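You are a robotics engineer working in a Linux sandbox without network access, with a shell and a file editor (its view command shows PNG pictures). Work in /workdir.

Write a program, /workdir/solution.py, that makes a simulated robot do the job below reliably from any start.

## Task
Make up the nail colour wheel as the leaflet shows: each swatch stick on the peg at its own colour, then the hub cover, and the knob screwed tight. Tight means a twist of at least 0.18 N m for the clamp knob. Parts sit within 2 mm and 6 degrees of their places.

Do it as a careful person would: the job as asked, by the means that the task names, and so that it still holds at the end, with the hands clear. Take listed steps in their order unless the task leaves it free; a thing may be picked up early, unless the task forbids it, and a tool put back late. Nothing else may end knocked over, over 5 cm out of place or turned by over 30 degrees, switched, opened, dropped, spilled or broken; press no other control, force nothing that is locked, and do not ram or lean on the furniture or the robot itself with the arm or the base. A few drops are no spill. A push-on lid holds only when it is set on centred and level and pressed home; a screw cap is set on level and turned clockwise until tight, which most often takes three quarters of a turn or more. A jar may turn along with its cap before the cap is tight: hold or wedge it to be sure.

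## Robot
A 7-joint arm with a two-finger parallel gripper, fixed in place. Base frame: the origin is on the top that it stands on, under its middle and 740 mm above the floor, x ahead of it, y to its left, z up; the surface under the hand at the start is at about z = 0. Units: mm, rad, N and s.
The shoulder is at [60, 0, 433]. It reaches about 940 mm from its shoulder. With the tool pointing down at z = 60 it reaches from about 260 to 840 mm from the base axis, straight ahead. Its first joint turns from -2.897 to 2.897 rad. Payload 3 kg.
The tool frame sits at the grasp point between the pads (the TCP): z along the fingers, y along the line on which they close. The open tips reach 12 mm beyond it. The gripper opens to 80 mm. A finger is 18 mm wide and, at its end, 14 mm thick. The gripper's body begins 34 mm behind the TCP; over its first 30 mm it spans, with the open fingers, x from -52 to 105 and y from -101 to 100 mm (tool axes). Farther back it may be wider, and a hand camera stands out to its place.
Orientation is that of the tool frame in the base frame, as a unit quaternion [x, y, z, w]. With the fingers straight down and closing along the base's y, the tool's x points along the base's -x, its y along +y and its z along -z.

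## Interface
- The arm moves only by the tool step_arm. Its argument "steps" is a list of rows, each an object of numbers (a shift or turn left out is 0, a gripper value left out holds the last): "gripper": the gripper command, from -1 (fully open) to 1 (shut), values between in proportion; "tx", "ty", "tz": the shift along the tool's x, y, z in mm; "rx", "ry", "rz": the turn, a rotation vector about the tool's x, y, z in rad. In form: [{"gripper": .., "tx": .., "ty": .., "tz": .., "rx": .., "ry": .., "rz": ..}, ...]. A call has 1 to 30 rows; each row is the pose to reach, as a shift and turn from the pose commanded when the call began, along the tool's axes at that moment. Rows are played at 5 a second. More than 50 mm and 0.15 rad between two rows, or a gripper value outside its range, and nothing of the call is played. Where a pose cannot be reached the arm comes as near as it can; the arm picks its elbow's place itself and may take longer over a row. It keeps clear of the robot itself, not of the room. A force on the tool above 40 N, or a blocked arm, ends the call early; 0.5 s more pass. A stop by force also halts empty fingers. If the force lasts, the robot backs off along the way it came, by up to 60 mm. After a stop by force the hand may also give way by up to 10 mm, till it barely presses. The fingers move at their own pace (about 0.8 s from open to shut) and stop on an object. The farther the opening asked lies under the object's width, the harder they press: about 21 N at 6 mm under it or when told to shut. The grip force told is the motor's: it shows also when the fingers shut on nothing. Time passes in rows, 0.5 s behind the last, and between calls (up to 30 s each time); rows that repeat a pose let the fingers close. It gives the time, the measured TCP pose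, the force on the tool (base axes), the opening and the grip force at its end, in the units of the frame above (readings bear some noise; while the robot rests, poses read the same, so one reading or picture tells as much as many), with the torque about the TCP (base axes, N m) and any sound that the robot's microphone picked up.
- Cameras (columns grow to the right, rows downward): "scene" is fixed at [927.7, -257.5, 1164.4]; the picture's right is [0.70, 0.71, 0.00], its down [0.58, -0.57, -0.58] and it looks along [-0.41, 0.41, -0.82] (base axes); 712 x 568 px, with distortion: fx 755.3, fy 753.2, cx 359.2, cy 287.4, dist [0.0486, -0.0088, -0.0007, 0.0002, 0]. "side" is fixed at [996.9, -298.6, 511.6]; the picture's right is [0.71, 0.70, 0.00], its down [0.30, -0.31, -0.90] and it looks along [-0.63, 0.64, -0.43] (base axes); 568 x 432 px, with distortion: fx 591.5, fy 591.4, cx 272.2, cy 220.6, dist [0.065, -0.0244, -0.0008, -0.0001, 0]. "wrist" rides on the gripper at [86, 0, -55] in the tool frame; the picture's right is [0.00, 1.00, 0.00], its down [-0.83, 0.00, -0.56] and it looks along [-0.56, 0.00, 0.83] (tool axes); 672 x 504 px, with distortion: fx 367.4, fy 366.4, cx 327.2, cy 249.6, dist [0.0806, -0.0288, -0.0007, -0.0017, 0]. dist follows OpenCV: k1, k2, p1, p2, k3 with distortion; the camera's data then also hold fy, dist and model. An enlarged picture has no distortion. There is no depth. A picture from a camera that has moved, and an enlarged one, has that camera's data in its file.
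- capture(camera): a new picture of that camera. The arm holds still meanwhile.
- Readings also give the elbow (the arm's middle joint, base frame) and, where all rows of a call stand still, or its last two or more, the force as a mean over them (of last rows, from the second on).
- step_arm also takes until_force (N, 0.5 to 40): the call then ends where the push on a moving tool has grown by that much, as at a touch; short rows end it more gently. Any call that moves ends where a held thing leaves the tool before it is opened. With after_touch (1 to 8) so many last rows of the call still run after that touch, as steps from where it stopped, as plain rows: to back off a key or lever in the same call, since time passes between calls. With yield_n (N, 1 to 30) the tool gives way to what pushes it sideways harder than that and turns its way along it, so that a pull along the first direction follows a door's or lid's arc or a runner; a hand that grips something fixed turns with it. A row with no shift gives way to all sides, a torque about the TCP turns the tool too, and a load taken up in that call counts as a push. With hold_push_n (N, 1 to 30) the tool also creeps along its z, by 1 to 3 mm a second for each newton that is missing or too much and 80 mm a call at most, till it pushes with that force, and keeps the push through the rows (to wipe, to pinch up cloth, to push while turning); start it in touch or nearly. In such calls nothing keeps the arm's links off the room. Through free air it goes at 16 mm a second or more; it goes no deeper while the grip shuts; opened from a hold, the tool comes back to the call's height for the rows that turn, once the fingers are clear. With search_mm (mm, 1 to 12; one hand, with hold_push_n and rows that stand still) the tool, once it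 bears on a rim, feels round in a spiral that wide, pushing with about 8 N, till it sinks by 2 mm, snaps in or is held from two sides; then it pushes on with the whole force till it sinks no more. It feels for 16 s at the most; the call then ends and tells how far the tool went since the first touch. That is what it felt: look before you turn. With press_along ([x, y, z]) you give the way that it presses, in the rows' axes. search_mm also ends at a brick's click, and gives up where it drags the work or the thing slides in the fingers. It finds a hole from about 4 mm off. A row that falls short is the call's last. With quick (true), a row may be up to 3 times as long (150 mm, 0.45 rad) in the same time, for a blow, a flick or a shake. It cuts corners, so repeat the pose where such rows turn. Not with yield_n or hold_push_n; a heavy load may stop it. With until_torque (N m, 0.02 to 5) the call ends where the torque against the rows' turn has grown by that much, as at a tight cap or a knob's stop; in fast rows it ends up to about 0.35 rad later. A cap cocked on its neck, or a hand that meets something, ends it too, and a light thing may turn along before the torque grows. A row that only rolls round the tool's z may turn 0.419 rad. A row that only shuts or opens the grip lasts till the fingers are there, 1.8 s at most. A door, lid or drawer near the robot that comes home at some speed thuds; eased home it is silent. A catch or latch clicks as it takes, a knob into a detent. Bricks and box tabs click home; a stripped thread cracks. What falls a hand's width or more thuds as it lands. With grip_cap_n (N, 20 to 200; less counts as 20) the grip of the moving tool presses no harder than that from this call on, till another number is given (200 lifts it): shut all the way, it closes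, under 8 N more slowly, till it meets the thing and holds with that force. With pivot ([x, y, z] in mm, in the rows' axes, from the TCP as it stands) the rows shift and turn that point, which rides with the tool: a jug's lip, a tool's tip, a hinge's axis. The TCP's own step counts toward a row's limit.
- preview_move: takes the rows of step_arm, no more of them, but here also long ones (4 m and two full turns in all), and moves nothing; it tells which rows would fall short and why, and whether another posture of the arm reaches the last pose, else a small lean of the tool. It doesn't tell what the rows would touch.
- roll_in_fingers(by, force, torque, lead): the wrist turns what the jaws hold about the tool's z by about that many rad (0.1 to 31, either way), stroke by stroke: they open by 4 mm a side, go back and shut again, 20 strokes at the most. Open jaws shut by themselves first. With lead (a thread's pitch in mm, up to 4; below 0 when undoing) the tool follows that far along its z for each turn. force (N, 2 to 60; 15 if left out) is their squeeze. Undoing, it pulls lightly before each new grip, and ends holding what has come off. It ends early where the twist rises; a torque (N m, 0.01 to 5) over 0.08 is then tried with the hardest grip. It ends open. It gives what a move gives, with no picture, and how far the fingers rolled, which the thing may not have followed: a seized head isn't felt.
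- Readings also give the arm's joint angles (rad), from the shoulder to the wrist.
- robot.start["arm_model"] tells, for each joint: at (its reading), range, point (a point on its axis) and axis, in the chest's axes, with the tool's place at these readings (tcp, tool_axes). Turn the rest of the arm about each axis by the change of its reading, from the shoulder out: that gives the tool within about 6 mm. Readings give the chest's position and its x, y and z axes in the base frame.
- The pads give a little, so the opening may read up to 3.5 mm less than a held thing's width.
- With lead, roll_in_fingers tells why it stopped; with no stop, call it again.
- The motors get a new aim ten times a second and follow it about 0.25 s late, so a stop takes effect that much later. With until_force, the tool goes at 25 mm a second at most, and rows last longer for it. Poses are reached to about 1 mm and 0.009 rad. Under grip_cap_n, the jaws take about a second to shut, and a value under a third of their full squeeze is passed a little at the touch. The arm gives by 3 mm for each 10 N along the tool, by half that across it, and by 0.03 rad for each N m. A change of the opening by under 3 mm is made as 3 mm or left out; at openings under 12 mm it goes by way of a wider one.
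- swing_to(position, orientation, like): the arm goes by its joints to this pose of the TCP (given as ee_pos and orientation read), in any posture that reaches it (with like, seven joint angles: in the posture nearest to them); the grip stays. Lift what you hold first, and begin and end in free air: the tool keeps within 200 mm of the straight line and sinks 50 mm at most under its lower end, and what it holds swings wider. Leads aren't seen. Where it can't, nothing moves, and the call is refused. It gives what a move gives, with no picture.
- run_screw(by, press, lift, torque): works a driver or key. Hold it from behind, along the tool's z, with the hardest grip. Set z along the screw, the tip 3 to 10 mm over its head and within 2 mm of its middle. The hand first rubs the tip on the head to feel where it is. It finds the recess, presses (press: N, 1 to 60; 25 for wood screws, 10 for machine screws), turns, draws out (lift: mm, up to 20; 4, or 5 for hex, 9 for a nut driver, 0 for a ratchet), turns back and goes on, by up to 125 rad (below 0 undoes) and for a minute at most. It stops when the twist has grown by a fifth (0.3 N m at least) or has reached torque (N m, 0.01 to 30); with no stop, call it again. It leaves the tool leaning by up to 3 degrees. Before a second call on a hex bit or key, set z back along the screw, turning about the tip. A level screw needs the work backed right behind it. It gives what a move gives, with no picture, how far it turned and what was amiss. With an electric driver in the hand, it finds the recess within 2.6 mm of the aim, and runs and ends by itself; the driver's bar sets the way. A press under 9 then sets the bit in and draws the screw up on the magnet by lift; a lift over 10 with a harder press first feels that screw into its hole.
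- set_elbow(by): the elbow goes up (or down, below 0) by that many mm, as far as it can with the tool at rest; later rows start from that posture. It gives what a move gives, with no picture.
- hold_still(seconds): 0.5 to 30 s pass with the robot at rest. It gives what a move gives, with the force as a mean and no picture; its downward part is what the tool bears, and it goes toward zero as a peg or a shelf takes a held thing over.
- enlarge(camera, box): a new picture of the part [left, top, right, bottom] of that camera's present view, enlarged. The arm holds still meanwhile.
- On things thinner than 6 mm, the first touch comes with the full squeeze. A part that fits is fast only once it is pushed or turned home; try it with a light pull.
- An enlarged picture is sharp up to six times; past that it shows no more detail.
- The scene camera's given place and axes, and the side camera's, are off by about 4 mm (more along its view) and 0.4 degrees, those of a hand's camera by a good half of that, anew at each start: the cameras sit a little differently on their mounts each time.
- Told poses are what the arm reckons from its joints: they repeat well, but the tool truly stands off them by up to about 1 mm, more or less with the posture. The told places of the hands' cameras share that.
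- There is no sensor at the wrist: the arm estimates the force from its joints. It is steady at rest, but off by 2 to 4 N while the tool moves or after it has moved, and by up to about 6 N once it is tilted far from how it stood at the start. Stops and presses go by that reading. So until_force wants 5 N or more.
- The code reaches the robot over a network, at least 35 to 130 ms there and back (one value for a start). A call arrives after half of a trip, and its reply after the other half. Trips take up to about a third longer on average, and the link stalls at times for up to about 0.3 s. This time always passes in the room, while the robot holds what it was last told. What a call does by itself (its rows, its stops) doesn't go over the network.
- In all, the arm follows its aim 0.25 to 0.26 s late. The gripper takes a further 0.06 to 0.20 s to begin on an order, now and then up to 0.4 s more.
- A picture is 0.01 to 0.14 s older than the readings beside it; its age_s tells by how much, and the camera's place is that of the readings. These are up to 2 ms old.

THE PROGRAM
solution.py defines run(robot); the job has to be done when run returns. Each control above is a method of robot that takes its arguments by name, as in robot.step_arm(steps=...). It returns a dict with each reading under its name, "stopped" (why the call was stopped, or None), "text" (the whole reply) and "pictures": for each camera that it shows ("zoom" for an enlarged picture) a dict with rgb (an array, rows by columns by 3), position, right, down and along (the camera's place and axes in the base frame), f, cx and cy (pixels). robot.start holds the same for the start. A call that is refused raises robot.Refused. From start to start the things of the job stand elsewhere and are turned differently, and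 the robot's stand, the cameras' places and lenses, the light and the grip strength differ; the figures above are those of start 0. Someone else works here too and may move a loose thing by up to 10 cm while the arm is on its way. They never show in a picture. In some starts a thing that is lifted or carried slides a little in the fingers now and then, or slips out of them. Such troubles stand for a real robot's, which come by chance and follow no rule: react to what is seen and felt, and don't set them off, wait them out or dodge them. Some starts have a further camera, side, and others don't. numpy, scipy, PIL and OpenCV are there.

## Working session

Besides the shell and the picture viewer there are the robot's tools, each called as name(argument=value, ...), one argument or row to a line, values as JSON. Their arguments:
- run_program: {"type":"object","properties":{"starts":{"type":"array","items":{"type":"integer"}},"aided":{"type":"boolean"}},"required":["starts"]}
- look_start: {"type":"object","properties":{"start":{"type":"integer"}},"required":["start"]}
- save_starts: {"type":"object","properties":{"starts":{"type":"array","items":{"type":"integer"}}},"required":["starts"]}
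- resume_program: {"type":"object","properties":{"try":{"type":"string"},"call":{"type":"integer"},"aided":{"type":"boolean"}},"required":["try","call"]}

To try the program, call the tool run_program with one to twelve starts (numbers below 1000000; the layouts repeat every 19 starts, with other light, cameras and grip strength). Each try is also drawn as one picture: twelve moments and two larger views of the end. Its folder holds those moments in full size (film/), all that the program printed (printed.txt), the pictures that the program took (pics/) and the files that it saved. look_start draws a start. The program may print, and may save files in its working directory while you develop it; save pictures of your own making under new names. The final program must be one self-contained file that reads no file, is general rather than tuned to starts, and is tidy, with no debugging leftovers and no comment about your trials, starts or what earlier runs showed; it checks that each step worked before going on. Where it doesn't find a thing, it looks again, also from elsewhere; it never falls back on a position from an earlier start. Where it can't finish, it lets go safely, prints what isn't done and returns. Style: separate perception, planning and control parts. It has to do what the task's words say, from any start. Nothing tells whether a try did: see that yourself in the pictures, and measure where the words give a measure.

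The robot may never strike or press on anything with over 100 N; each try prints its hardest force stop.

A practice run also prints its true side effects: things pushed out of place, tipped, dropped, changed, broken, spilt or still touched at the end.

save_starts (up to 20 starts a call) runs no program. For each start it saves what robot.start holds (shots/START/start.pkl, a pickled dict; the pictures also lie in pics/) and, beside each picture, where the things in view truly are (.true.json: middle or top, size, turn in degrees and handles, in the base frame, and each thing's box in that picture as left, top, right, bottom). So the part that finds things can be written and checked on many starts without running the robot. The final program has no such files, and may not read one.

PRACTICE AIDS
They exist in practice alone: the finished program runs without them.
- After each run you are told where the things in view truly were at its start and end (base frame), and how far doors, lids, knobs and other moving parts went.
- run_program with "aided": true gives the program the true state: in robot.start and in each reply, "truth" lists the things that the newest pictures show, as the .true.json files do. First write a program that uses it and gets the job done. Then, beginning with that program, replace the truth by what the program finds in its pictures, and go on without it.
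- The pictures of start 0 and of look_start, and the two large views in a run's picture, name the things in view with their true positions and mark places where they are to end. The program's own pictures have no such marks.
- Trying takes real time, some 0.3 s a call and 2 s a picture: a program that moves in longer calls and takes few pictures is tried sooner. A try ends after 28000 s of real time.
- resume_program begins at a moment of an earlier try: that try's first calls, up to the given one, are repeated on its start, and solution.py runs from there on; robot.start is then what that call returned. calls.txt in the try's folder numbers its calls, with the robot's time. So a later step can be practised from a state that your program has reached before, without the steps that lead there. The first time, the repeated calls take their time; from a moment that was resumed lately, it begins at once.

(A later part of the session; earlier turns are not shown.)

```bash
cd /workdir; cat > dev/base.py <<'EOF'
import numpy as np, cv2, pickle
from scipy.spatial.transform import Rotation as Rot

def down(yaw):
    """tool pointing down; yaw = heading of the tool's -x"""
    return Rot.from_euler('z', yaw).as_matrix() @ np.diag([-1., 1., -1.])

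class Arm:
    def __init__(s, robot):
        s.r = robot; s.last = robot.start
        s.p = np.array(robot.start['ee_pos'], float); s.R = Rot.from_quat(robot.start['orientation']).as_matrix()
    def sync(s):
        s.p = np.array(s.last['ee_pos'], float); s.R = Rot.from_quat(s.last['orientation']).as_matrix()
    def go(s, p, R=None, grip=None, mm=40, rad=0.12, **kw):
        R = s.R if R is None else R
        p = np.array(p, float)
        while True:
            d = s.R.T @ (p - s.p); rv = Rot.from_matrix(s.R.T @ R).as_rotvec()
            n = max(1, int(np.ceil(max(np.linalg.norm(d)/mm, np.linalg.norm(rv)/rad))))
            m = min(n, 30)
            rows = []
            for i in range(1, m+1):
                a = d*i/n; b = rv*i/n
                row = dict(tx=a[0], ty=a[1], tz=a[2], rx=b[0], ry=b[1], rz=b[2])
                if grip is not None: row['gripper'] = grip
                rows.append({k: float(v) for k, v in row.items()})
            s.last = s.r.step_arm(steps=rows, **kw)
            if s.last['stopped']:
                print('stopped', s.last['text']); s.sync(); return s.last
            s.p = s.p + s.R @ a; s.R = s.R @ Rot.from_rotvec(b).as_matrix()
            if m == n: return s.last
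EOF
cat dev/base.py > solution.py; cat >> solution.py <<'EOF'

def run(robot):
    a = Arm(robot)
    out = {}
    def keep(name, r):
        out[name] = r
        print(name, {k: v for k, v in r.items() if k not in ('pictures', 'truth')}, list(r['pictures']))
    keep('l0', robot.enlarge(camera='scene', box=[350, 70, 680, 370]))
    keep('l1', robot.enlarge(camera='scene', box=[370, 90, 520, 210]))
    keep('l2', robot.enlarge(camera='scene', box=[500, 120, 660, 250]))
    keep('l3', robot.enlarge(camera='scene', box=[360, 150, 570, 270]))
    keep('l4', robot.enlarge(camera='scene', box=[340, 220, 580, 350]))
    keep('m', a.go([453, 334, 200], down(0)))
    keep('w0', robot.capture(camera='wrist'))
    a.go([470, 334, 110], down(0))
    keep('w1', robot.capture(camera='wrist'))
    keep('w1z', robot.enlarge(camera='wrist', box=[200, 120, 460, 320]))
    keep('w1s', robot.enlarge(camera='side', box=[180, 200, 400, 360]))
    a.go([640, 300, 130], down(0))
    keep('w2', robot.capture(camera='wrist'))
    a.go([640, 305, 70], down(0))
    keep('w3', robot.capture(camera='wrist'))
    a.go([746, 268, 80], down(0))
    keep('w4', robot.capture(camera='wrist'))
    a.go([440, 280, 260], down(np.pi/2))
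    keep('w5', robot.capture(camera='wrist'))
    a.go([400, 300, 300], down(np.pi/2) @ Rot.from_euler('y', -0.5).as_matrix())
    keep('w6', robot.capture(camera='wrist'))
    pickle.dump(out, open('out.pkl', 'wb'))
EOF
```

```text
(no output)
```

run_program(
  starts=[13],
  aided=true,
)

```text
start 13: the program ran to its end; ended at 12 s after 21 calls; force stops 0; side effects: none; picture: runs/003_start13/film.png
truly, at the start (base frame, mm): colour wheel base middle [453.0, 334.0, 30.0], turned 177.0 degrees; swatch stick middle [206.0, 241.0, 34.0], turned 174.0 degrees; swatch stick middle [630.0, 305.0, 34.0], turned 1.0 degrees; swatch stick middle [217.0, 355.0, 34.0], turned 174.0 degrees; swatch stick middle [203.0, 204.0, 34.0], turned 174.0 degrees; swatch stick middle [629.0, 381.0, 34.0], turned 1.0 degrees; swatch stick middle [631.0, 229.0, 34.0], turned 1.0 degrees; swatch stick middle [214.0, 317.0, 34.0], turned 174.0 degrees; swatch stick middle [632.0, 191.0, 34.0], turned 1.0 degrees; swatch stick middle [221.0, 393.0, 34.0], turned 174.0 degrees; swatch stick middle [629.0, 343.0, 34.0], turned 1.0 degrees; swatch stick middle [210.0, 279.0, 34.0], turned 174.0 degrees; swatch stick middle [630.0, 267.0, 34.0], turned 1.0 degrees; hub cover middle [97.0, 309.0, 31.0], turned 174.0 degrees; clamp knob middle [746.0, 268.0, 31.0], turned -179.0 degrees; colour wheel leaflet middle [402.0, 564.0, 133.0], turned 0.0 degrees
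truly, at the end (base frame, mm): colour wheel base middle [453.0, 334.0, 30.0], turned 177.0 degrees; swatch stick middle [206.0, 241.0, 34.0], turned 174.0 degrees; swatch stick middle [630.0, 305.0, 34.0], turned 1.0 degrees; swatch stick middle [217.0, 355.0, 34.0], turned 174.0 degrees; swatch stick middle [203.0, 204.0, 34.0], turned 174.0 degrees; swatch stick middle [629.0, 381.0, 34.0], turned 1.0 degrees; swatch stick middle [631.0, 229.0, 34.0], turned 1.0 degrees; swatch stick middle [214.0, 317.0, 34.0], turned 174.0 degrees; swatch stick middle [632.0, 191.0, 34.0], turned 1.0 degrees; swatch stick middle [221.0, 393.0, 34.0], turned 174.0 degrees; swatch stick middle [629.0, 343.0, 34.0], turned 1.0 degrees; swatch stick middle [210.0, 279.0, 34.0], turned 174.0 degrees; swatch stick middle [630.0, 267.0, 34.0], turned 1.0 degrees; hub cover middle [97.0, 309.0, 31.0], turned 174.0 degrees; clamp knob middle [746.0, 268.0, 31.0], turned -179.0 degrees; colour wheel leaflet middle [402.0, 564.0, 133.0], turned 0.0 degrees
l0 {'stopped': None, 'text': '1.90 times; it has an f, cx and cy of its own', '1.90 times; it has an f, cx and cy of its own': ''} ['zoom']
l1 {'stopped': None, 'text': '4.76 times; it has an f, cx and cy of its own', '4.76 times; it has an f, cx and cy of its own': ''} ['zoom']
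l2 {'stopped': None, 'text': '4.39 times; it has an f, cx and cy of its own', '4.39 times; it has an f, cx and cy of its own': ''} ['zoom']
l3 {'stopped': None, 'text': '3.40 times; it has an f, cx and cy of its own', '3.40 times; it has an f, cx and cy of its own': ''} ['zoom']
l4 {'stopped': None, 'text': '2.98 times; it has an f, cx and cy of its own', '2.98 times; it has an f, cx and cy of its own': ''} ['zoom']
m {'stopped': None, 'text': "time_s: 1.8\nee_pos: [452.7, 334.3, 199.8]\norientation: [0.0, 1.0, 0.0, 0.0]\nforce: [0.8, 0.2, 0.5]\nft_torque: [-0.03, -0.11, 0.09]\nwidth: 79.9\ngrasp_force: 0.1\njoint angles: [0.67, 0.314, 0.033, 2.342, -0.021, 0.487, 0.721]\nelbow: [195.9, 111.2, 708.1]\njoints allow a turn about the tool's z of: [2.094, -5.061]\nchest position: [-0.2, 0.2, 432.9]\nchest axes: [[1.0, 0.0, 0.0], [0.0, 1.0, 0.0], [0.0, 0.0, 1.0]]", 'time_s': 1.8, 'ee_pos': [452.7, 334.3, 199.8], 'orientation': [0.0, 1.0, 0.0, 0.0], 'force': [0.8, 0.2, 0.5], 'ft_torque': [-0.03, -0.11, 0.09], 'width': 79.9, 'grasp_force': 0.1, 'joint angles': [0.67, 0.314, 0.033, 2.342, -0.021, 0.487, 0.721], 'elbow': [195.9, 111.2, 708.1], "joints allow a turn about the tool's z of": [2.094, -5.061], 'chest position': [-0.2, 0.2, 432.9], 'chest axes': [[1.0, 0.0, 0.0], [0.0, 1.0, 0.0], [0.0, 0.0, 1.0]]} []
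w0 {'stopped': None, 'text': 'taken', 'taken': ''} ['wrist']
w1 {'stopped': None, 'text': 'taken', 'taken': ''} ['wrist']
w1z {'stopped': None, 'text': '2.54 times; it has an f, cx and cy of its own', '2.54 times; it has an f, cx and cy of its own': ''} ['zoom']
w1s {'stopped': None, 'text': '2.59 times; it has an f, cx and cy of its own', '2.59 times; it has an f, cx and cy of its own': ''} ['zoom']
w2 {'stopped': None, 'text': 'taken', 'taken': ''} ['wrist']
w3 {'stopped': None, 'text': 'taken', 'taken': ''} ['wrist']
w4 {'stopped': None, 'text': 'taken', 'taken': ''} ['wrist']
w5 {'stopped': None, 'text': 'taken', 'taken': ''} ['wrist']
w6 {'stopped': None, 'text': 'taken', 'taken': ''} ['wrist']
```

```bash
cd /workdir; ls -R runs/003_start13; cat runs/003_start13/calls.txt | cut -c1-200
```

```text
runs/003_start13:
calls.txt
film
film.png
out.pkl
pics
printed.txt
solution.py

runs/003_start13/film:
00_0s.png
01_0s.png
02_6s.png
03_6s.png
04_6s.png
05_6s.png
06_12s.png
07_12s.png
08_12s.png
09_12s.png
10_12s.png
11_12s.png

runs/003_start13/pics:
000_scene.json
000_scene.png
000_side.json
000_side.png
000_wrist.json
000_wrist.png
001_zoom.json
001_zoom.png
002_zoom.json
002_zoom.png
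003_zoom.json
003_zoom.png
004_zoom.json
004_zoom.png
005_zoom.json
005_zoom.png
007_wrist.json
007_wrist.png
009_wrist.json
009_wrist.png
010_zoom.json
010_zoom.png
011_zoom.json
011_zoom.png
013_wrist.json
013_wrist.png
016_wrist.json
016_wrist.png
018_wrist.json
018_wrist.png
020_wrist.json
020_wrist.png
023_wrist.json
023_wrist.png
1 0.1 s enlarge
2 0.2 s enlarge
3 0.2 s enlarge
4 0.3 s enlarge
5 0.4 s enlarge
6 1.8 s step_arm
7 1.8 s capture
8 3.0 s step_arm
9 3.1 s capture
10 3.2 s enlarge
11 3.3 s enlarge
12 4.8 s step_arm
13 4.9 s capture
14 5.9 s step_arm
15 6.0 s capture
16 7.1 s step_arm
17 7.2 s capture
18 10.6 s step_arm
19 10.7 s capture
20 12.2 s step_arm
21 12.3 s capture
```

View /workdir/runs/003_start13/pics/001_zoom.png

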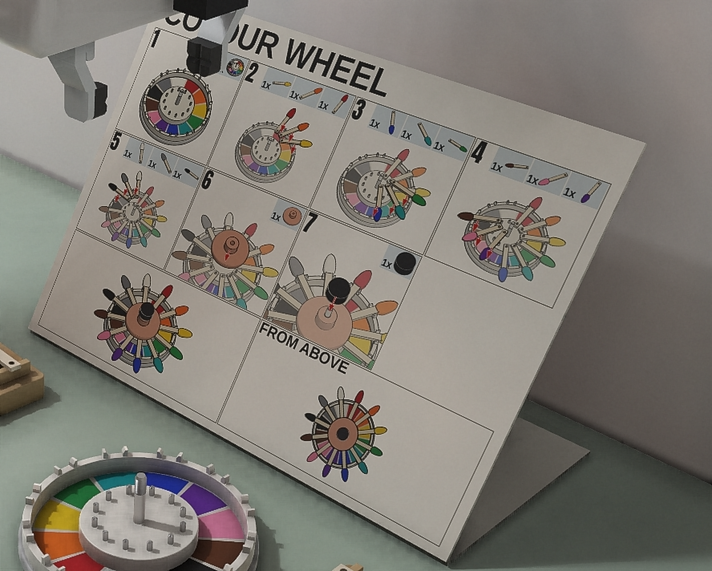

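View /workdir/runs/003_start13/pics/002_zoom.png

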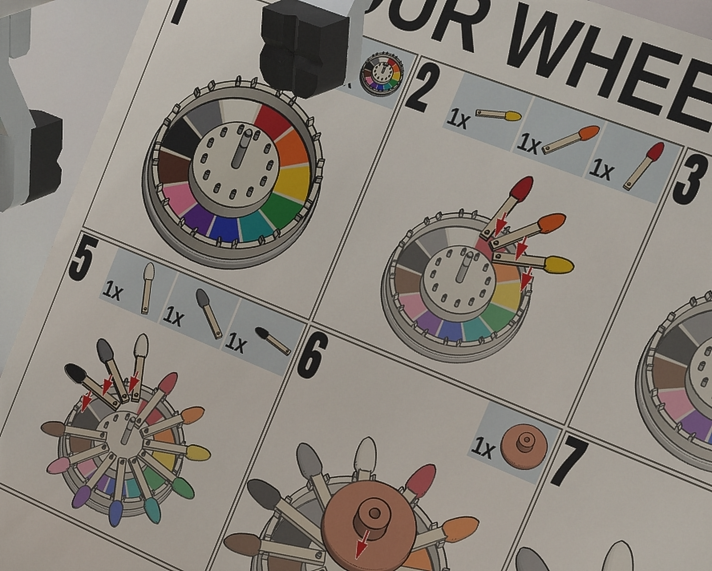

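View /workdir/runs/003_start13/pics/003_zoom.png

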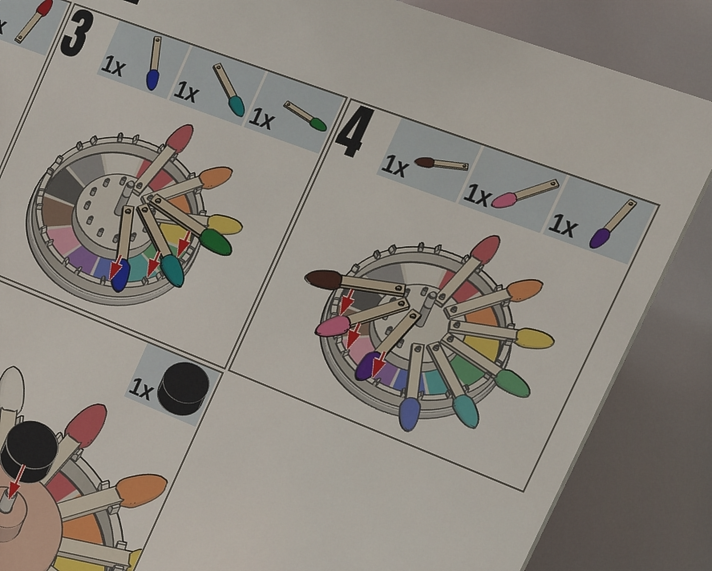

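View /workdir/runs/003_start13/pics/004_zoom.png

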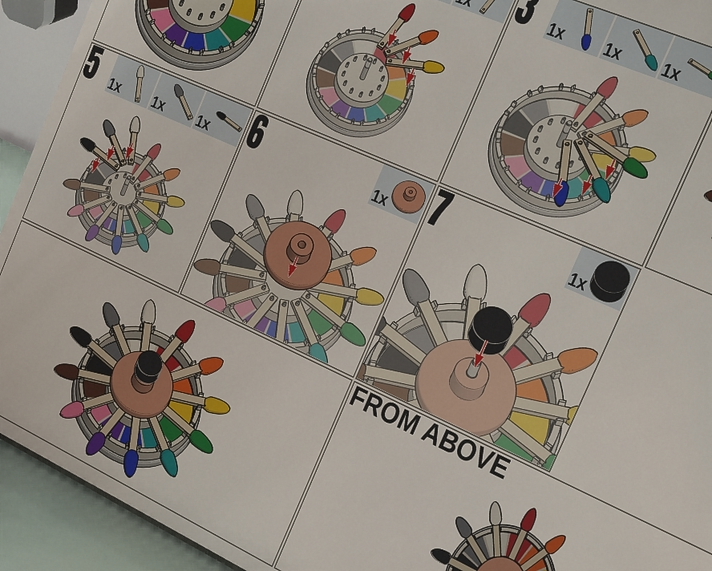

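View /workdir/runs/003_start13/pics/005_zoom.png

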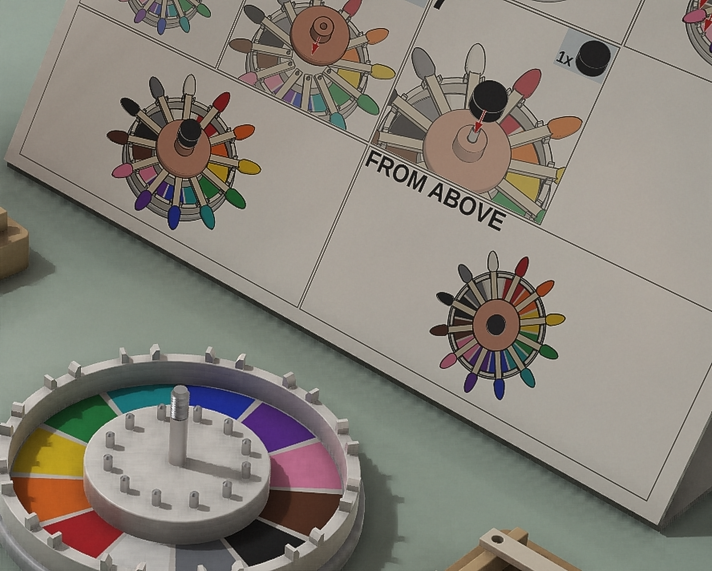

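View /workdir/runs/003_start13/pics/009_wrist.png

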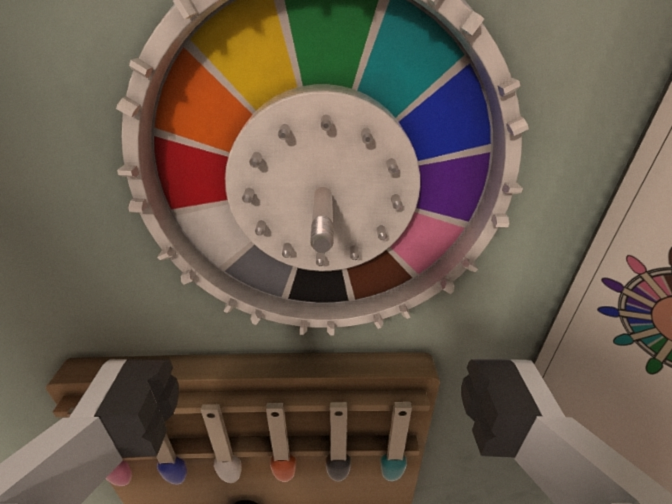

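View /workdir/runs/003_start13/pics/010_zoom.png

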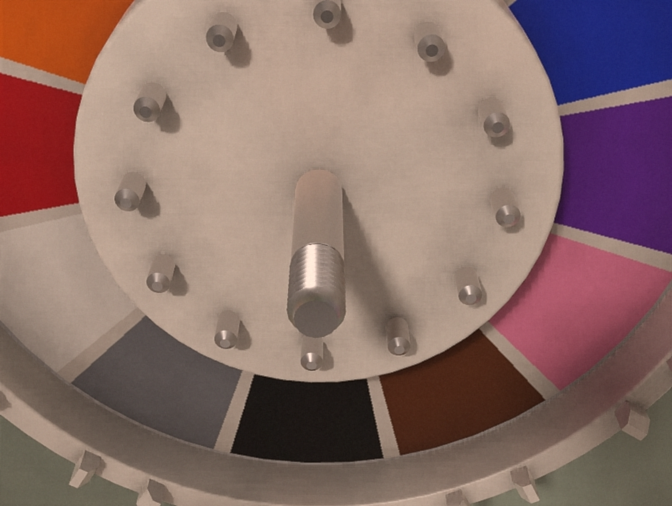

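View /workdir/runs/003_start13/pics/016_wrist.png

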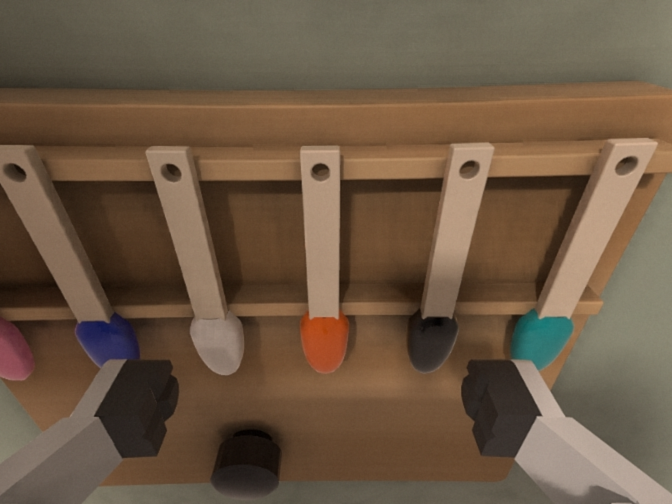

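```bash
cd /workdir; cat dev/base.py > solution.py; cat >> solution.py <<'EOF'

def run(robot):
    a = Arm(robot)
    out = {}
    def keep(name, r):
        out[name] = dict(pic=list(r['pictures'].values())[0], pose=(a.last['ee_pos'], a.last['orientation']), q=a.last['joint angles'], width=a.last['width'])
    def look(target, yaw, dist, tilt=0.0):
        R = down(yaw) @ Rot.from_euler('y', tilt).as_matrix()
        cam = np.array([86, 0, -55.]); along = np.array([-0.56, 0, 0.83])
        p = np.array(target) - R @ (cam + along*dist)
        a.go(p, R); robot.hold_still(seconds=0.5)
        a.last = robot.hold_still(seconds=0.5)
    def full(name):
        keep(name, robot.capture(camera='wrist'))
    def zoom(name, k=2.0, c=(327, 250)):
        w, h = 336/k, 252/k
        keep(name, robot.enlarge(camera='wrist', box=[int(c[0]-w), int(c[1]-h), int(c[0]+w), int(c[1]+h)]))
    W = [453, 334, 20]
    a.go([453, 300, 260], down(0))
    zoom('fingerL', 3, (130, 410)); zoom('fingerR', 3, (520, 410))
    a.go(a.p, grip=0.6); a.go(a.p); a.go(a.p); full('fing16'); zoom('fing16z', 2.5, (327, 400))
    print(a.last['text'])
    a.go(a.p, grip=-1); a.go(a.p)
    for i, yaw in enumerate([-1.2, -0.3, 0.6, 1.57, 2.5, 3.3]):
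        look(W, yaw, 200)
        full(f'wheel{i}'); zoom(f'wheel{i}z', 1.5); zoom(f'wheel{i}zz', 3.2)
    for i, (yaw, t) in enumerate([(0, 0), (1.57, 0), (0, 0.5), (3.1, 0)]):
        a.go(a.p + [0, 0, 40])
        look([630, 305, 33], yaw, 140 if t == 0 else 200, t)
        full(f'stick{i}'); zoom(f'stick{i}z', 2.4)
    for i, yaw in enumerate([1.57, 0]):
        a.go(a.p + [0, 0, 40])
        look([746, 268, 31], yaw, 140)
        full(f'knob{i}'); zoom(f'knob{i}z', 4)
    a.go([400, 280, 260], down(0))
    a.go([200, 330, 260], down(1.57))
    for i, yaw in enumerate([3.14, 2.3]):
        look([97, 309, 31], yaw, 220)
        full(f'cover{i}'); zoom(f'cover{i}z', 3.5)
    keep('sideknob', robot.enlarge(camera='scene', box=[520, 460, 640, 550]))
    keep('sidecover', robot.enlarge(camera='scene', box=[170, 210, 290, 300]))
    keep('sidehand', robot.capture(camera='scene'))
    keep('sidehand2', robot.capture(camera='side'))
    pickle.dump(out, open('out.pkl', 'wb'))
EOF
```

```text
(no output)
```

run_program(
  starts=[13],
  aided=true,
)

```text
start 13: the program ran to its end; ended at 88 s after 98 calls; force stops 0; side effects: none; picture: runs/004_start13/film.png
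truly, at the start (base frame, mm): colour wheel base middle [453.0, 334.0, 30.0], turned 177.0 degrees; swatch stick middle [206.0, 241.0, 34.0], turned 174.0 degrees; swatch stick middle [630.0, 305.0, 34.0], turned 1.0 degrees; swatch stick middle [217.0, 355.0, 34.0], turned 174.0 degrees; swatch stick middle [203.0, 204.0, 34.0], turned 174.0 degrees; swatch stick middle [629.0, 381.0, 34.0], turned 1.0 degrees; swatch stick middle [631.0, 229.0, 34.0], turned 1.0 degrees; swatch stick middle [214.0, 317.0, 34.0], turned 174.0 degrees; swatch stick middle [632.0, 191.0, 34.0], turned 1.0 degrees; swatch stick middle [221.0, 393.0, 34.0], turned 174.0 degrees; swatch stick middle [629.0, 343.0, 34.0], turned 1.0 degrees; swatch stick middle [210.0, 279.0, 34.0], turned 174.0 degrees; swatch stick middle [630.0, 267.0, 34.0], turned 1.0 degrees; hub cover middle [97.0, 309.0, 31.0], turned 174.0 degrees; clamp knob middle [746.0, 268.0, 31.0], turned -179.0 degrees; colour wheel leaflet middle [402.0, 564.0, 133.0], turned 0.0 degrees
truly, at the end (base frame, mm): colour wheel base middle [453.0, 334.0, 30.0], turned 177.0 degrees; swatch stick middle [206.0, 241.0, 34.0], turned 174.0 degrees; swatch stick middle [630.0, 305.0, 34.0], turned 1.0 degrees; swatch stick middle [217.0, 355.0, 34.0], turned 174.0 degrees; swatch stick middle [203.0, 204.0, 34.0], turned 174.0 degrees; swatch stick middle [629.0, 381.0, 34.0], turned 1.0 degrees; swatch stick middle [631.0, 229.0, 34.0], turned 1.0 degrees; swatch stick middle [214.0, 317.0, 34.0], turned 174.0 degrees; swatch stick middle [632.0, 191.0, 34.0], turned 1.0 degrees; swatch stick middle [221.0, 393.0, 34.0], turned 174.0 degrees; swatch stick middle [629.0, 343.0, 34.0], turned 1.0 degrees; swatch stick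 middle [210.0, 279.0, 34.0], turned 174.0 degrees; swatch stick middle [630.0, 267.0, 34.0], turned 1.0 degrees; hub cover middle [97.0, 309.0, 31.0], turned 174.0 degrees; clamp knob middle [746.0, 268.0, 31.0], turned -179.0 degrees
time_s: 4.2
ee_pos: [453.3, 299.9, 260.1]
orientation: [0.0, 1.0, 0.0, 0.0]
force: [0.7, 1.1, 0.6]
mean force: [0.81, 1.09, 0.62]
ft_torque: [-0.09, 0.14, 0.05]
width: 15.7
grasp_force: 0.0
joint angles: [0.639, 0.124, 0.012, 2.416, -0.002, 0.604, 0.653]
elbow: [156.1, 72.8, 737.2]
joints allow a turn about the tool's z of: [1.396, -4.363]
chest position: [-0.2, 0.2, 432.9]
chest axes: [[1.0, 0.0, 0.0], [0.0, 1.0, 0.0], [0.0, 0.0, 1.0]]
```

```bash
cd /workdir; cat > dev/util.py <<'EOF'
import pickle, numpy as np, cv2
def sheet(ims, cols, path, names=None, scale=1.0):
    out=[]
    h=max(i.shape[0] for i in ims); w=max(i.shape[1] for i in ims)
    for k,i in enumerate(ims):
        c=np.zeros((h,w,3),np.uint8); c[:i.shape[0],:i.shape[1]]=i[:,:,::-1]
        if scale!=1: c=cv2.resize(c,None,fx=scale,fy=scale,interpolation=cv2.INTER_AREA)
        if names: cv2.putText(c,str(names[k]),(5,20),0,0.6,(0,255,255),2)
        out.append(c)
    while len(out)%cols: out.append(out[0]*0)
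    cv2.imwrite(path,np.vstack([np.hstack(out[i:i+cols]) for i in range(0,len(out),cols)]))
EOF
cd dev; python3 -c "
from util import *
o=pickle.load(open('../runs/004_start13/out.pkl','rb'))
def S(n,c,p): sheet([o[k]['pic']['rgb'] for k in n],c,p,n)
S(['fingerL','fingerR','fing16','fing16z'],2,'a.png')
S(['stick0z','stick1z','stick2z','knob0z','cover0z','sideknob'],3,'b.png')
S(['wheel0z','wheel3zz','sidecover','sidehand'],2,'c.png')
print({k:v for k,v in o['wheel0z']['pic'].items() if k!='rgb'},o['wheel0z']['pic']['rgb'].shape)
for k in o: print(k,o[k]['pose'],o[k]['q'])
" | grep -v "z (" 
```

```text
{'position': array([413.2, 437.4, 186. ]), 'right': array([ 9.317e-01,  3.632e-01, -3.000e-04]), 'down': array([ 0.3006, -0.7709,  0.5616]), 'along': array([ 0.2037, -0.5234, -0.8274]), 'f': 559.8, 'cx': 335.3, 'cy': 251.9, 'age_s': 0.015} (506, 672, 3)
fingerL ([453.2, 300.1, 259.8], [0.0, 1.0, 0.0, 0.0]) [0.639, 0.124, 0.012, 2.414, -0.002, 0.604, 0.653]
fingerR ([453.2, 300.1, 259.8], [0.0, 1.0, 0.0, 0.0]) [0.639, 0.124, 0.012, 2.414, -0.002, 0.604, 0.653]
fing16 ([453.3, 299.9, 260.1], [0.0, 1.0, 0.0, 0.0]) [0.639, 0.124, 0.012, 2.416, -0.002, 0.604, 0.653]
wheel0 ([443.8, 357.8, 131.3], [0.564, 0.826, 0.0, -0.001]) [0.883, 0.511, -0.113, 2.278, 0.161, 0.36, 1.834]
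wheel1 ([428.1, 341.3, 130.9], [0.151, 0.989, 0.002, 0.001]) [0.689, 0.469, 0.047, 2.358, -0.073, 0.311, 1.103]
wheel2 ([431.7, 319.3, 130.9], [-0.297, 0.955, -0.001, 0.0]) [0.454, 0.464, 0.208, 2.388, -0.312, 0.312, 0.337]
wheel3 ([453.2, 308.0, 130.7], [0.707, -0.707, 0.0, 0.001]) [0.202, 0.515, 0.387, 2.337, -0.538, 0.372, -0.52]
wheel4 ([473.9, 318.2, 130.6], [0.948, -0.317, 0.0, 0.001]) [0.026, 0.609, 0.552, 2.241, -0.723, 0.473, -1.337]
wheel5 ([478.6, 337.7, 131.1], [0.997, 0.078, -0.002, -0.001]) [-0.075, 0.702, 0.686, 2.169, -0.855, 0.567, -2.044]
stick0 ([566.1, 320.5, 128.9], [0.614, 0.79, 0.002, 0.004]) [-0.578, 1.541, 1.347, 1.894, -1.623, 1.349, -3.643]
stick1 ([566.5, 319.7, 168.5], [0.614, 0.79, 0.002, 0.004]) [-0.592, 1.473, 1.395, 1.92, -1.548, 1.372, -3.646]
stick2 ([535.4, 319.4, 217.3], [0.961, 0.119, 0.249, -0.03]) [-0.777, 1.408, 1.422, 2.299, -2.059, 1.232, -1.737]
stick3 ([553.9, 324.3, 211.1], [0.577, 0.799, 0.167, -0.016]) [-0.745, 1.276, 1.321, 2.136, -1.564, 0.888, -3.639]
knob0 ([540.0, 453.9, 216.4], [0.969, 0.178, 0.112, -0.127]) [-0.405, 1.36, 1.344, 1.904, -1.604, 0.986, -1.977]
knob1 ([544.2, 463.7, 220.4], [0.811, -0.559, -0.012, -0.169]) [-0.377, 1.36, 1.347, 1.871, -1.59, 0.99, -0.417]
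cover0 ([686.9, -113.1, 210.0], [0.883, 0.439, 0.142, -0.091]) [-1.412, 1.724, 1.555, 1.854, -1.531, 1.318, -3.644]
cover1 ([701.5, -138.6, 204.6], [0.985, 0.041, 0.092, -0.14]) [-1.358, 1.456, 1.375, 1.775, -1.274, 1.093, -2.904]
sideknob ([701.5, -138.6, 204.6], [0.985, 0.041, 0.092, -0.14]) [-1.358, 1.456, 1.375, 1.775, -1.274, 1.093, -2.904]
sidecover ([701.5, -138.6, 204.6], [0.985, 0.041, 0.092, -0.14]) [-1.358, 1.456, 1.375, 1.775, -1.274, 1.093, -2.904]
sidehand ([701.5, -138.6, 204.6], [0.985, 0.041, 0.092, -0.14]) [-1.358, 1.456, 1.375, 1.775, -1.274, 1.093, -2.904]
sidehand2 ([701.5, -138.6, 204.6], [0.985, 0.041, 0.092, -0.14]) [-1.358, 1.456, 1.375, 1.775, -1.274, 1.093, -2.904]
```

View /workdir/dev/a.png

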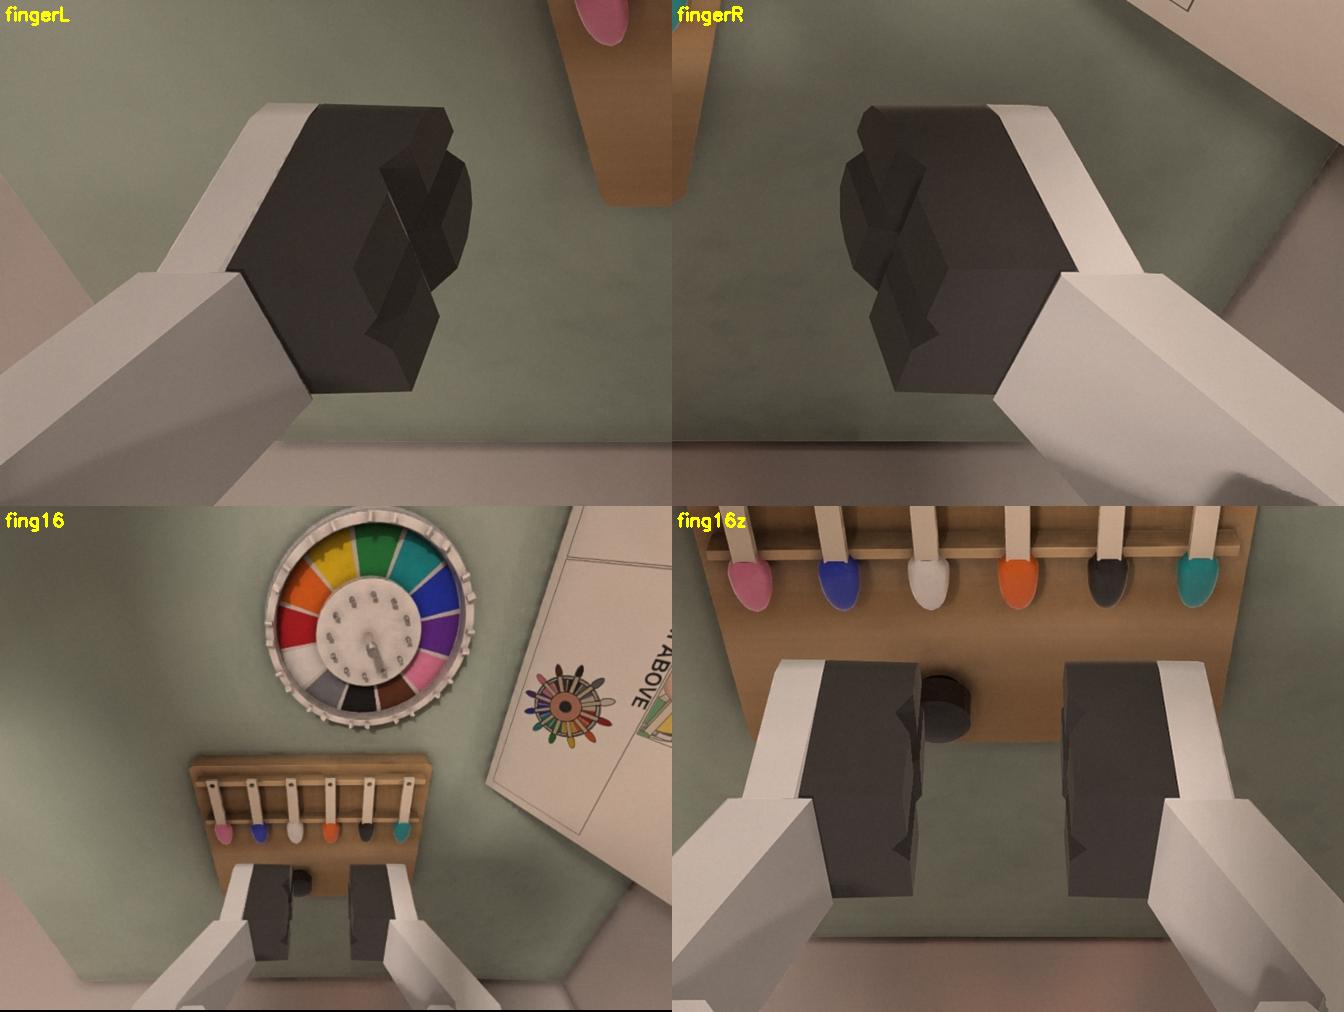

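View /workdir/dev/b.png

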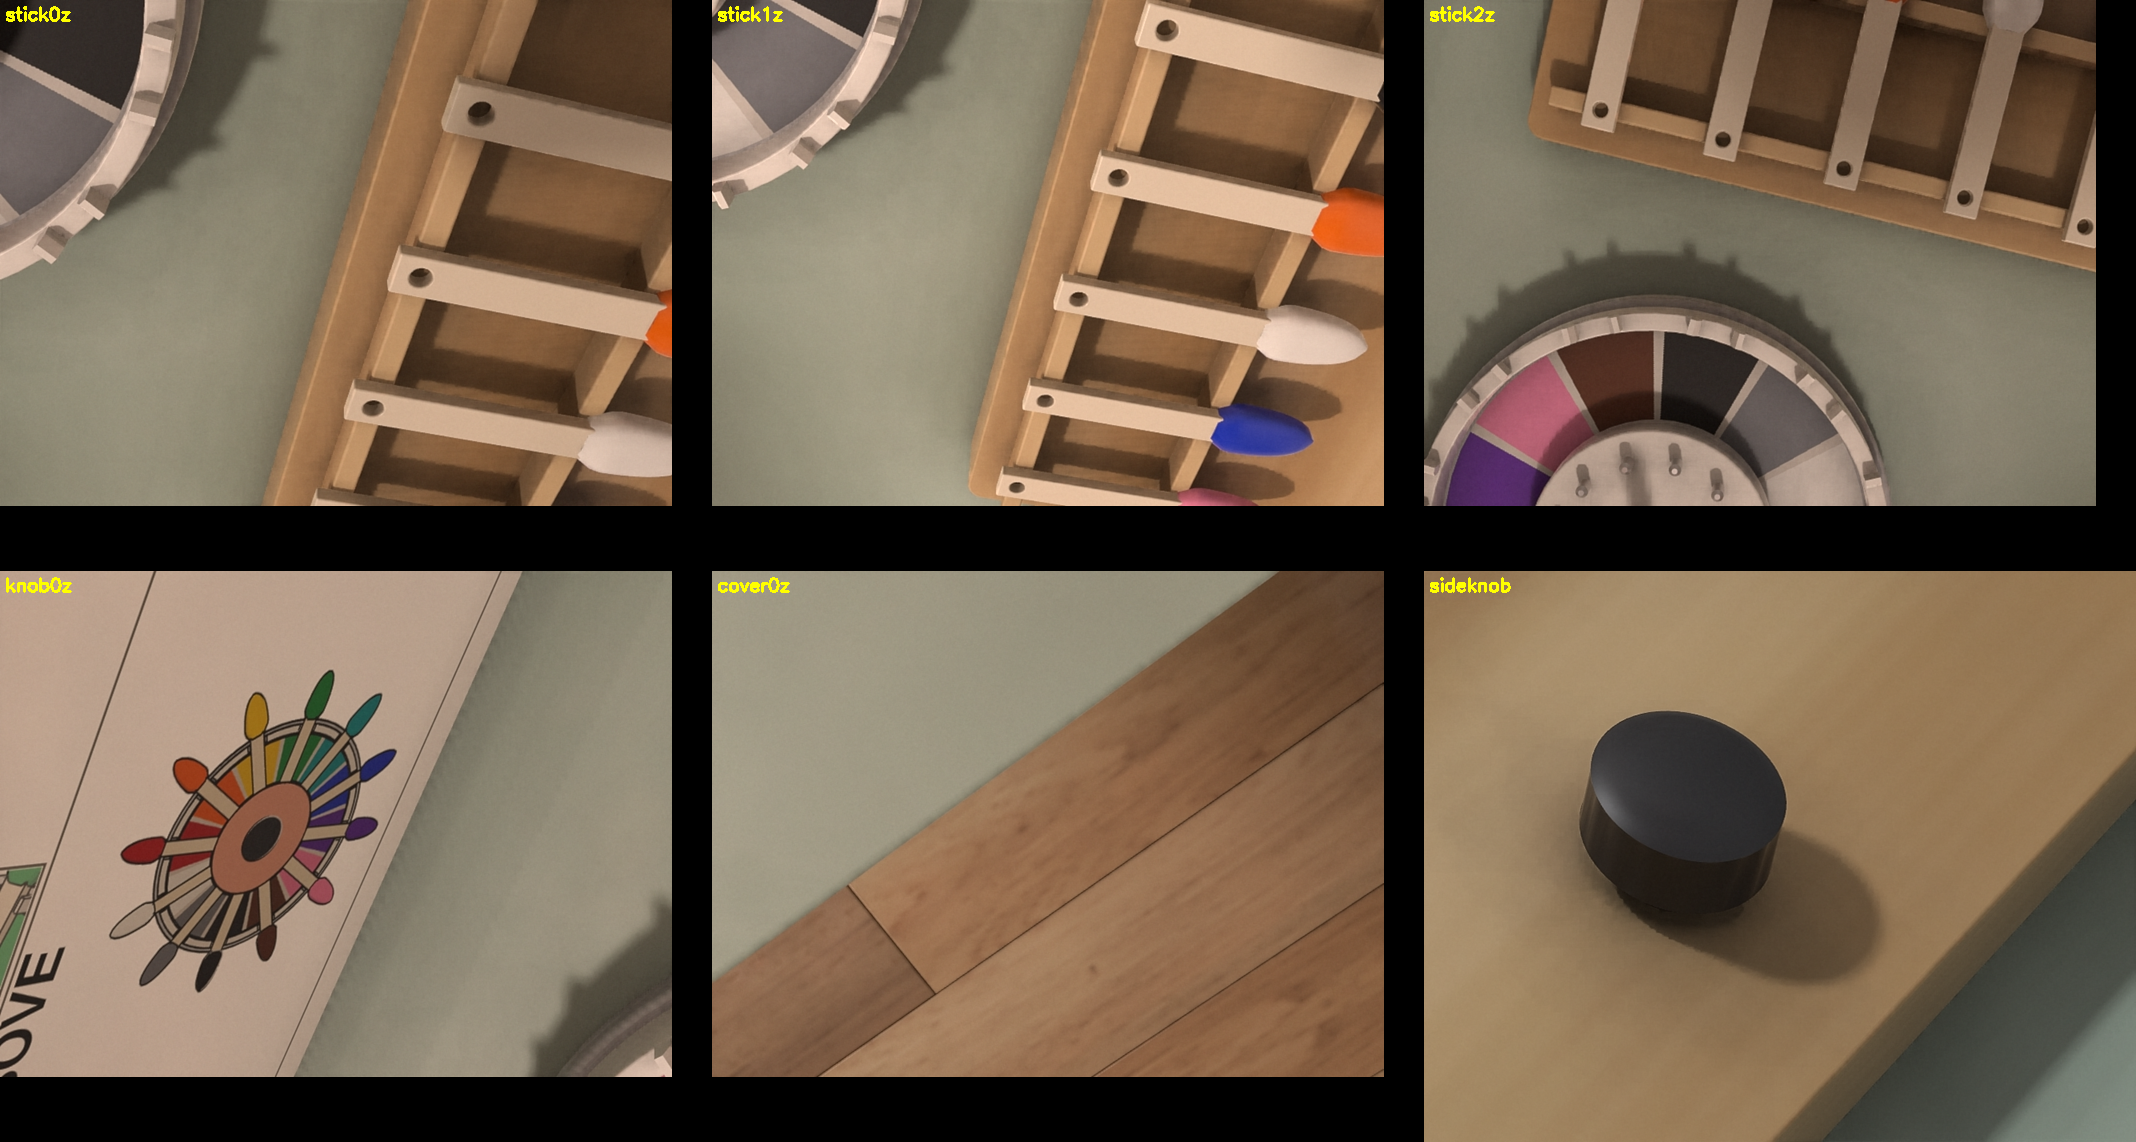

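View /workdir/dev/c.png

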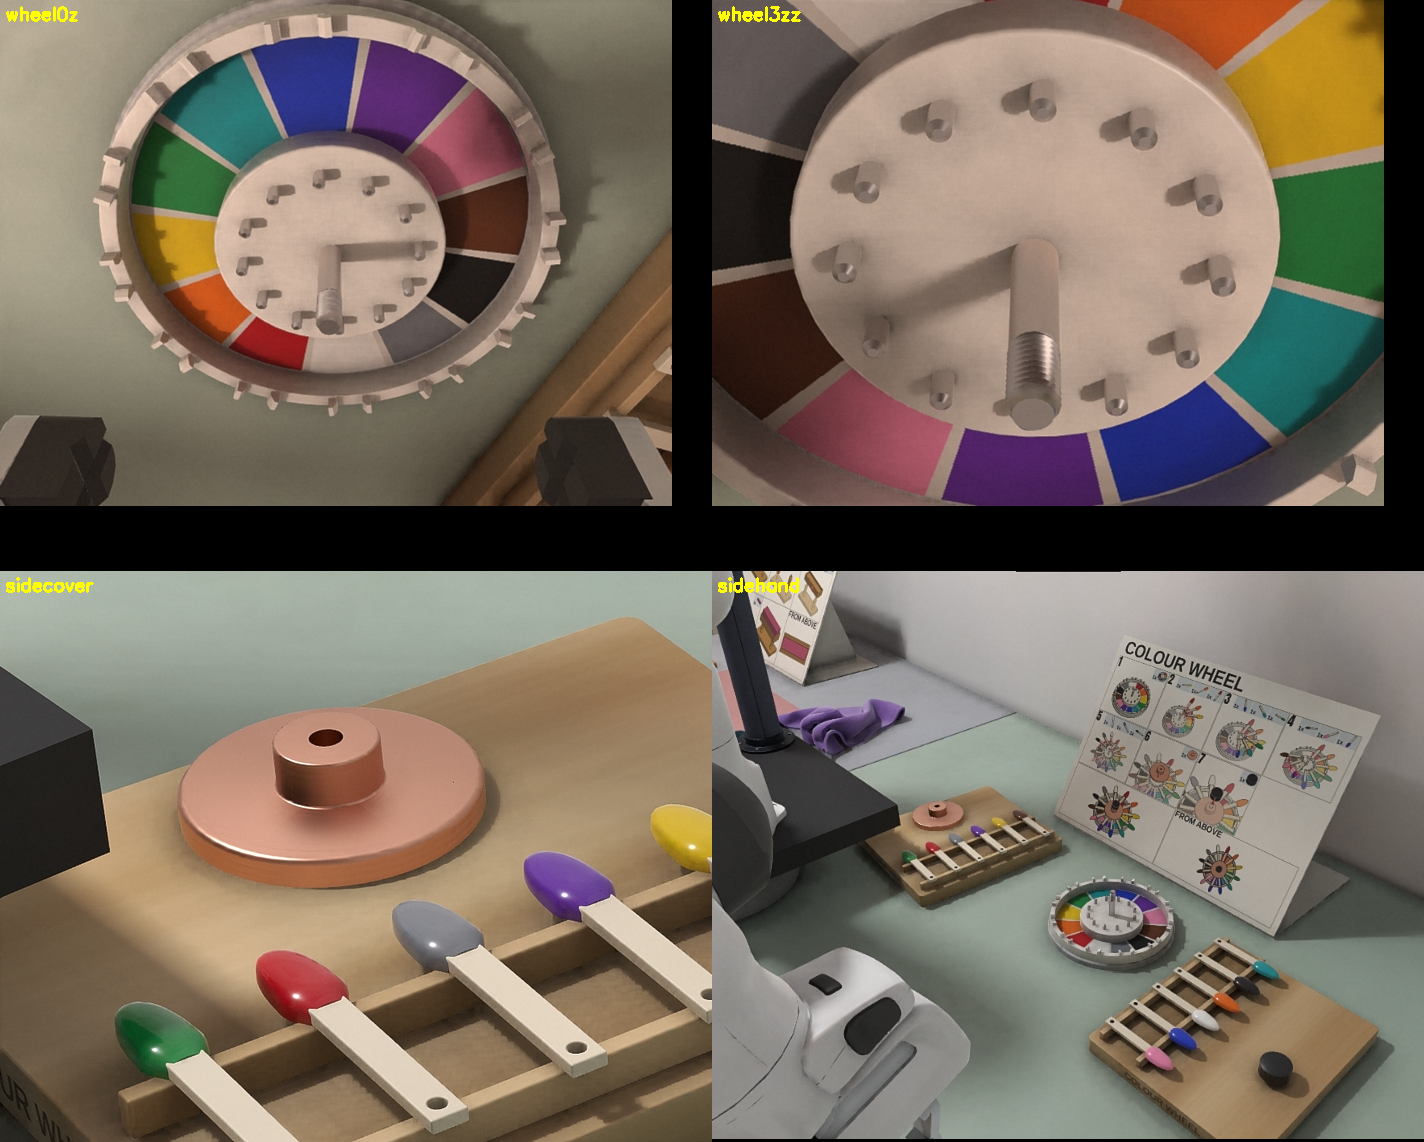

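```bash
cd /workdir/dev; cat > geo.py <<'EOF'
import numpy as np, cv2
from scipy.spatial.transform import Rotation as Rot
from scipy.optimize import least_squares
class View:
    def __init__(s, pic):
        s.rgb=np.asarray(pic['rgb']); s.img=s.rgb.astype(np.float32)
        M=np.column_stack([pic['right'],pic['down'],pic['along']]); u,_,v=np.linalg.svd(M)
        s.R0=u@v; s.p0=np.array(pic['position'],float); s.R=s.R0; s.p=s.p0
        s.f=np.array([pic['f'],pic.get('fy',pic['f'])]); s.c=np.array([pic['cx'],pic['cy']]); s.dist=np.array(pic.get('dist',np.zeros(5)),float)
    def fix(s,h):
        s.R=s.R0@Rot.from_rotvec(h[3:6]).as_matrix(); s.p=s.p0+s.R0@h[:3]; return s
    def project(s,P):
        q=(np.asarray(P,float)-s.p)@s.R; x=q[...,0]/q[...,2]; y=q[...,1]/q[...,2]
        k1,k2,p1,p2,k3=s.dist; r=x*x+y*y; g=1+r*(k1+r*(k2+r*k3))
        return np.stack([x*g+2*p1*x*y+p2*(r+2*x*x), y*g+p1*(r+2*y*y)+2*p2*x*y],-1)*s.f+s.c
    def sample(s,uv):
        uv=uv.astype(np.float32)
        return cv2.remap(s.img,uv[...,0],uv[...,1],cv2.INTER_LINEAR)
    def plan(s,c,half,z,res,yaw=0):
        a=np.arange(-half,half+1e-6,res); X,Y=np.meshgrid(a,-a)
        cs,sn=np.cos(yaw),np.sin(yaw)
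        return s.sample(s.project(np.stack([c[0]+cs*X-sn*Y,c[1]+sn*X+cs*Y,X*0+z],-1)))
    def ray(s,uv):
        n=cv2.undistortPoints(np.array(uv,float).reshape(-1,1,2),np.array([[s.f[0],0,s.c[0]],[0,s.f[1],s.c[1]],[0,0,1]]),s.dist).reshape(-1,2)
        return np.c_[n,np.ones(len(n))]@s.R.T
    def onz(s,uv,z):
        d=s.ray(uv); return s.p+d*((z-s.p[2])/d[:,2])[:,None]
def edges(v,P,T,pol,reach,img=None):
    """returns found points, normals, strength. T: offset direction (3D) across the edge and tangent"""
    Tn,Tt=T
    uv=v.project(P); t=v.project(P+0.2*Tt)-uv; t/=np.linalg.norm(t,axis=1)[:,None]
    n=np.c_[-t[:,1],t[:,0]]; sg=np.sign(((v.project(P+0.2*Tn)-uv)*n).sum(1)); n*=sg[:,None]
    s=np.arange(-reach-2,reach+2.01,0.5)
    prof=sum(v.sample(uv[:,None]+s[None,:,None]*n[:,None]+k*t[:,None]) for k in (-2,-1,0,1,2))/5
    from scipy.ndimage import gaussian_filter1d
    g=gaussian_filter1d(prof,1.5,axis=1,order=1)*2
    m=np.linalg.norm(g,axis=2)*np.where((g.sum(2)*pol[:,None]>=0),1,0)
    m[:,:4]=0;m[:,-4:]=0
    i=np.clip(m.argmax(1),1,len(s)-2); k=np.arange(len(P)); a,b,c=m[k,i-1],m[k,i],m[k,i+1]
    d=s[i]+0.5*0.5*(a-c)/np.minimum(a-2*b+c,-1e-6)
    h,w=v.img.shape[:2]; ins=(uv[:,0]>reach+4)&(uv[:,0]<w-reach-4)&(uv[:,1]>reach+4)&(uv[:,1]<h-reach-4)
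    return uv+d[:,None]*n,n,b*ins*(a>0)*(c>0)
EOF
python3 -c "
from util import *; from geo import *
o=pickle.load(open('../runs/004_start13/out.pkl','rb'))
V=[View(o[f'wheel{i}z']['pic']) for i in range(6)]
ims=[]
for z in (4,8,12,18,22,26):
    ims.append(np.mean([v.plan((453,334),90,z,0.3) for v in V],0).astype(np.uint8))
sheet(ims,3,'a.png',(4,8,12,18,22,26))
for k in ('wheel0','wheel0z','wheel0zz','fingerL'): print({a:b for a,b in o[k]['pic'].items() if a!='rgb'})
"
```

```text
{'position': array([413.2, 437.4, 186.1]), 'right': array([ 9.318e-01,  3.631e-01, -3.000e-04]), 'down': array([ 0.3006, -0.7709,  0.5616]), 'along': array([ 0.2037, -0.5234, -0.8274]), 'f': 367.4, 'cx': 327.2, 'cy': 249.6, 'fy': 366.4, 'dist': array([ 0.0806, -0.0288, -0.0007, -0.0017,  0.    ]), 'model': 'radial', 'age_s': 0.045}
{'position': array([413.2, 437.4, 186. ]), 'right': array([ 9.317e-01,  3.632e-01, -3.000e-04]), 'down': array([ 0.3006, -0.7709,  0.5616]), 'along': array([ 0.2037, -0.5234, -0.8274]), 'f': 559.8, 'cx': 335.3, 'cy': 251.9, 'age_s': 0.015}
{'position': array([413.2, 437.4, 186. ]), 'right': array([ 9.318e-01,  3.631e-01, -3.000e-04]), 'down': array([ 0.3006, -0.7709,  0.5616]), 'along': array([ 0.2037, -0.5234, -0.8274]), 'f': 1183.0, 'cx': 336.1, 'cy': 252.9, 'age_s': 0.041}
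{'position': array([368.2, 299.6, 314.7]), 'right': array([-5.e-04,  1.e+00, -9.e-04]), 'down': array([0.8274, 0.0009, 0.5616]), 'along': array([ 5.616e-01, -5.000e-04, -8.274e-01]), 'f': 1131.2, 'cx': 917.8, 'cy': -226.5, 'age_s': 0.034}
```

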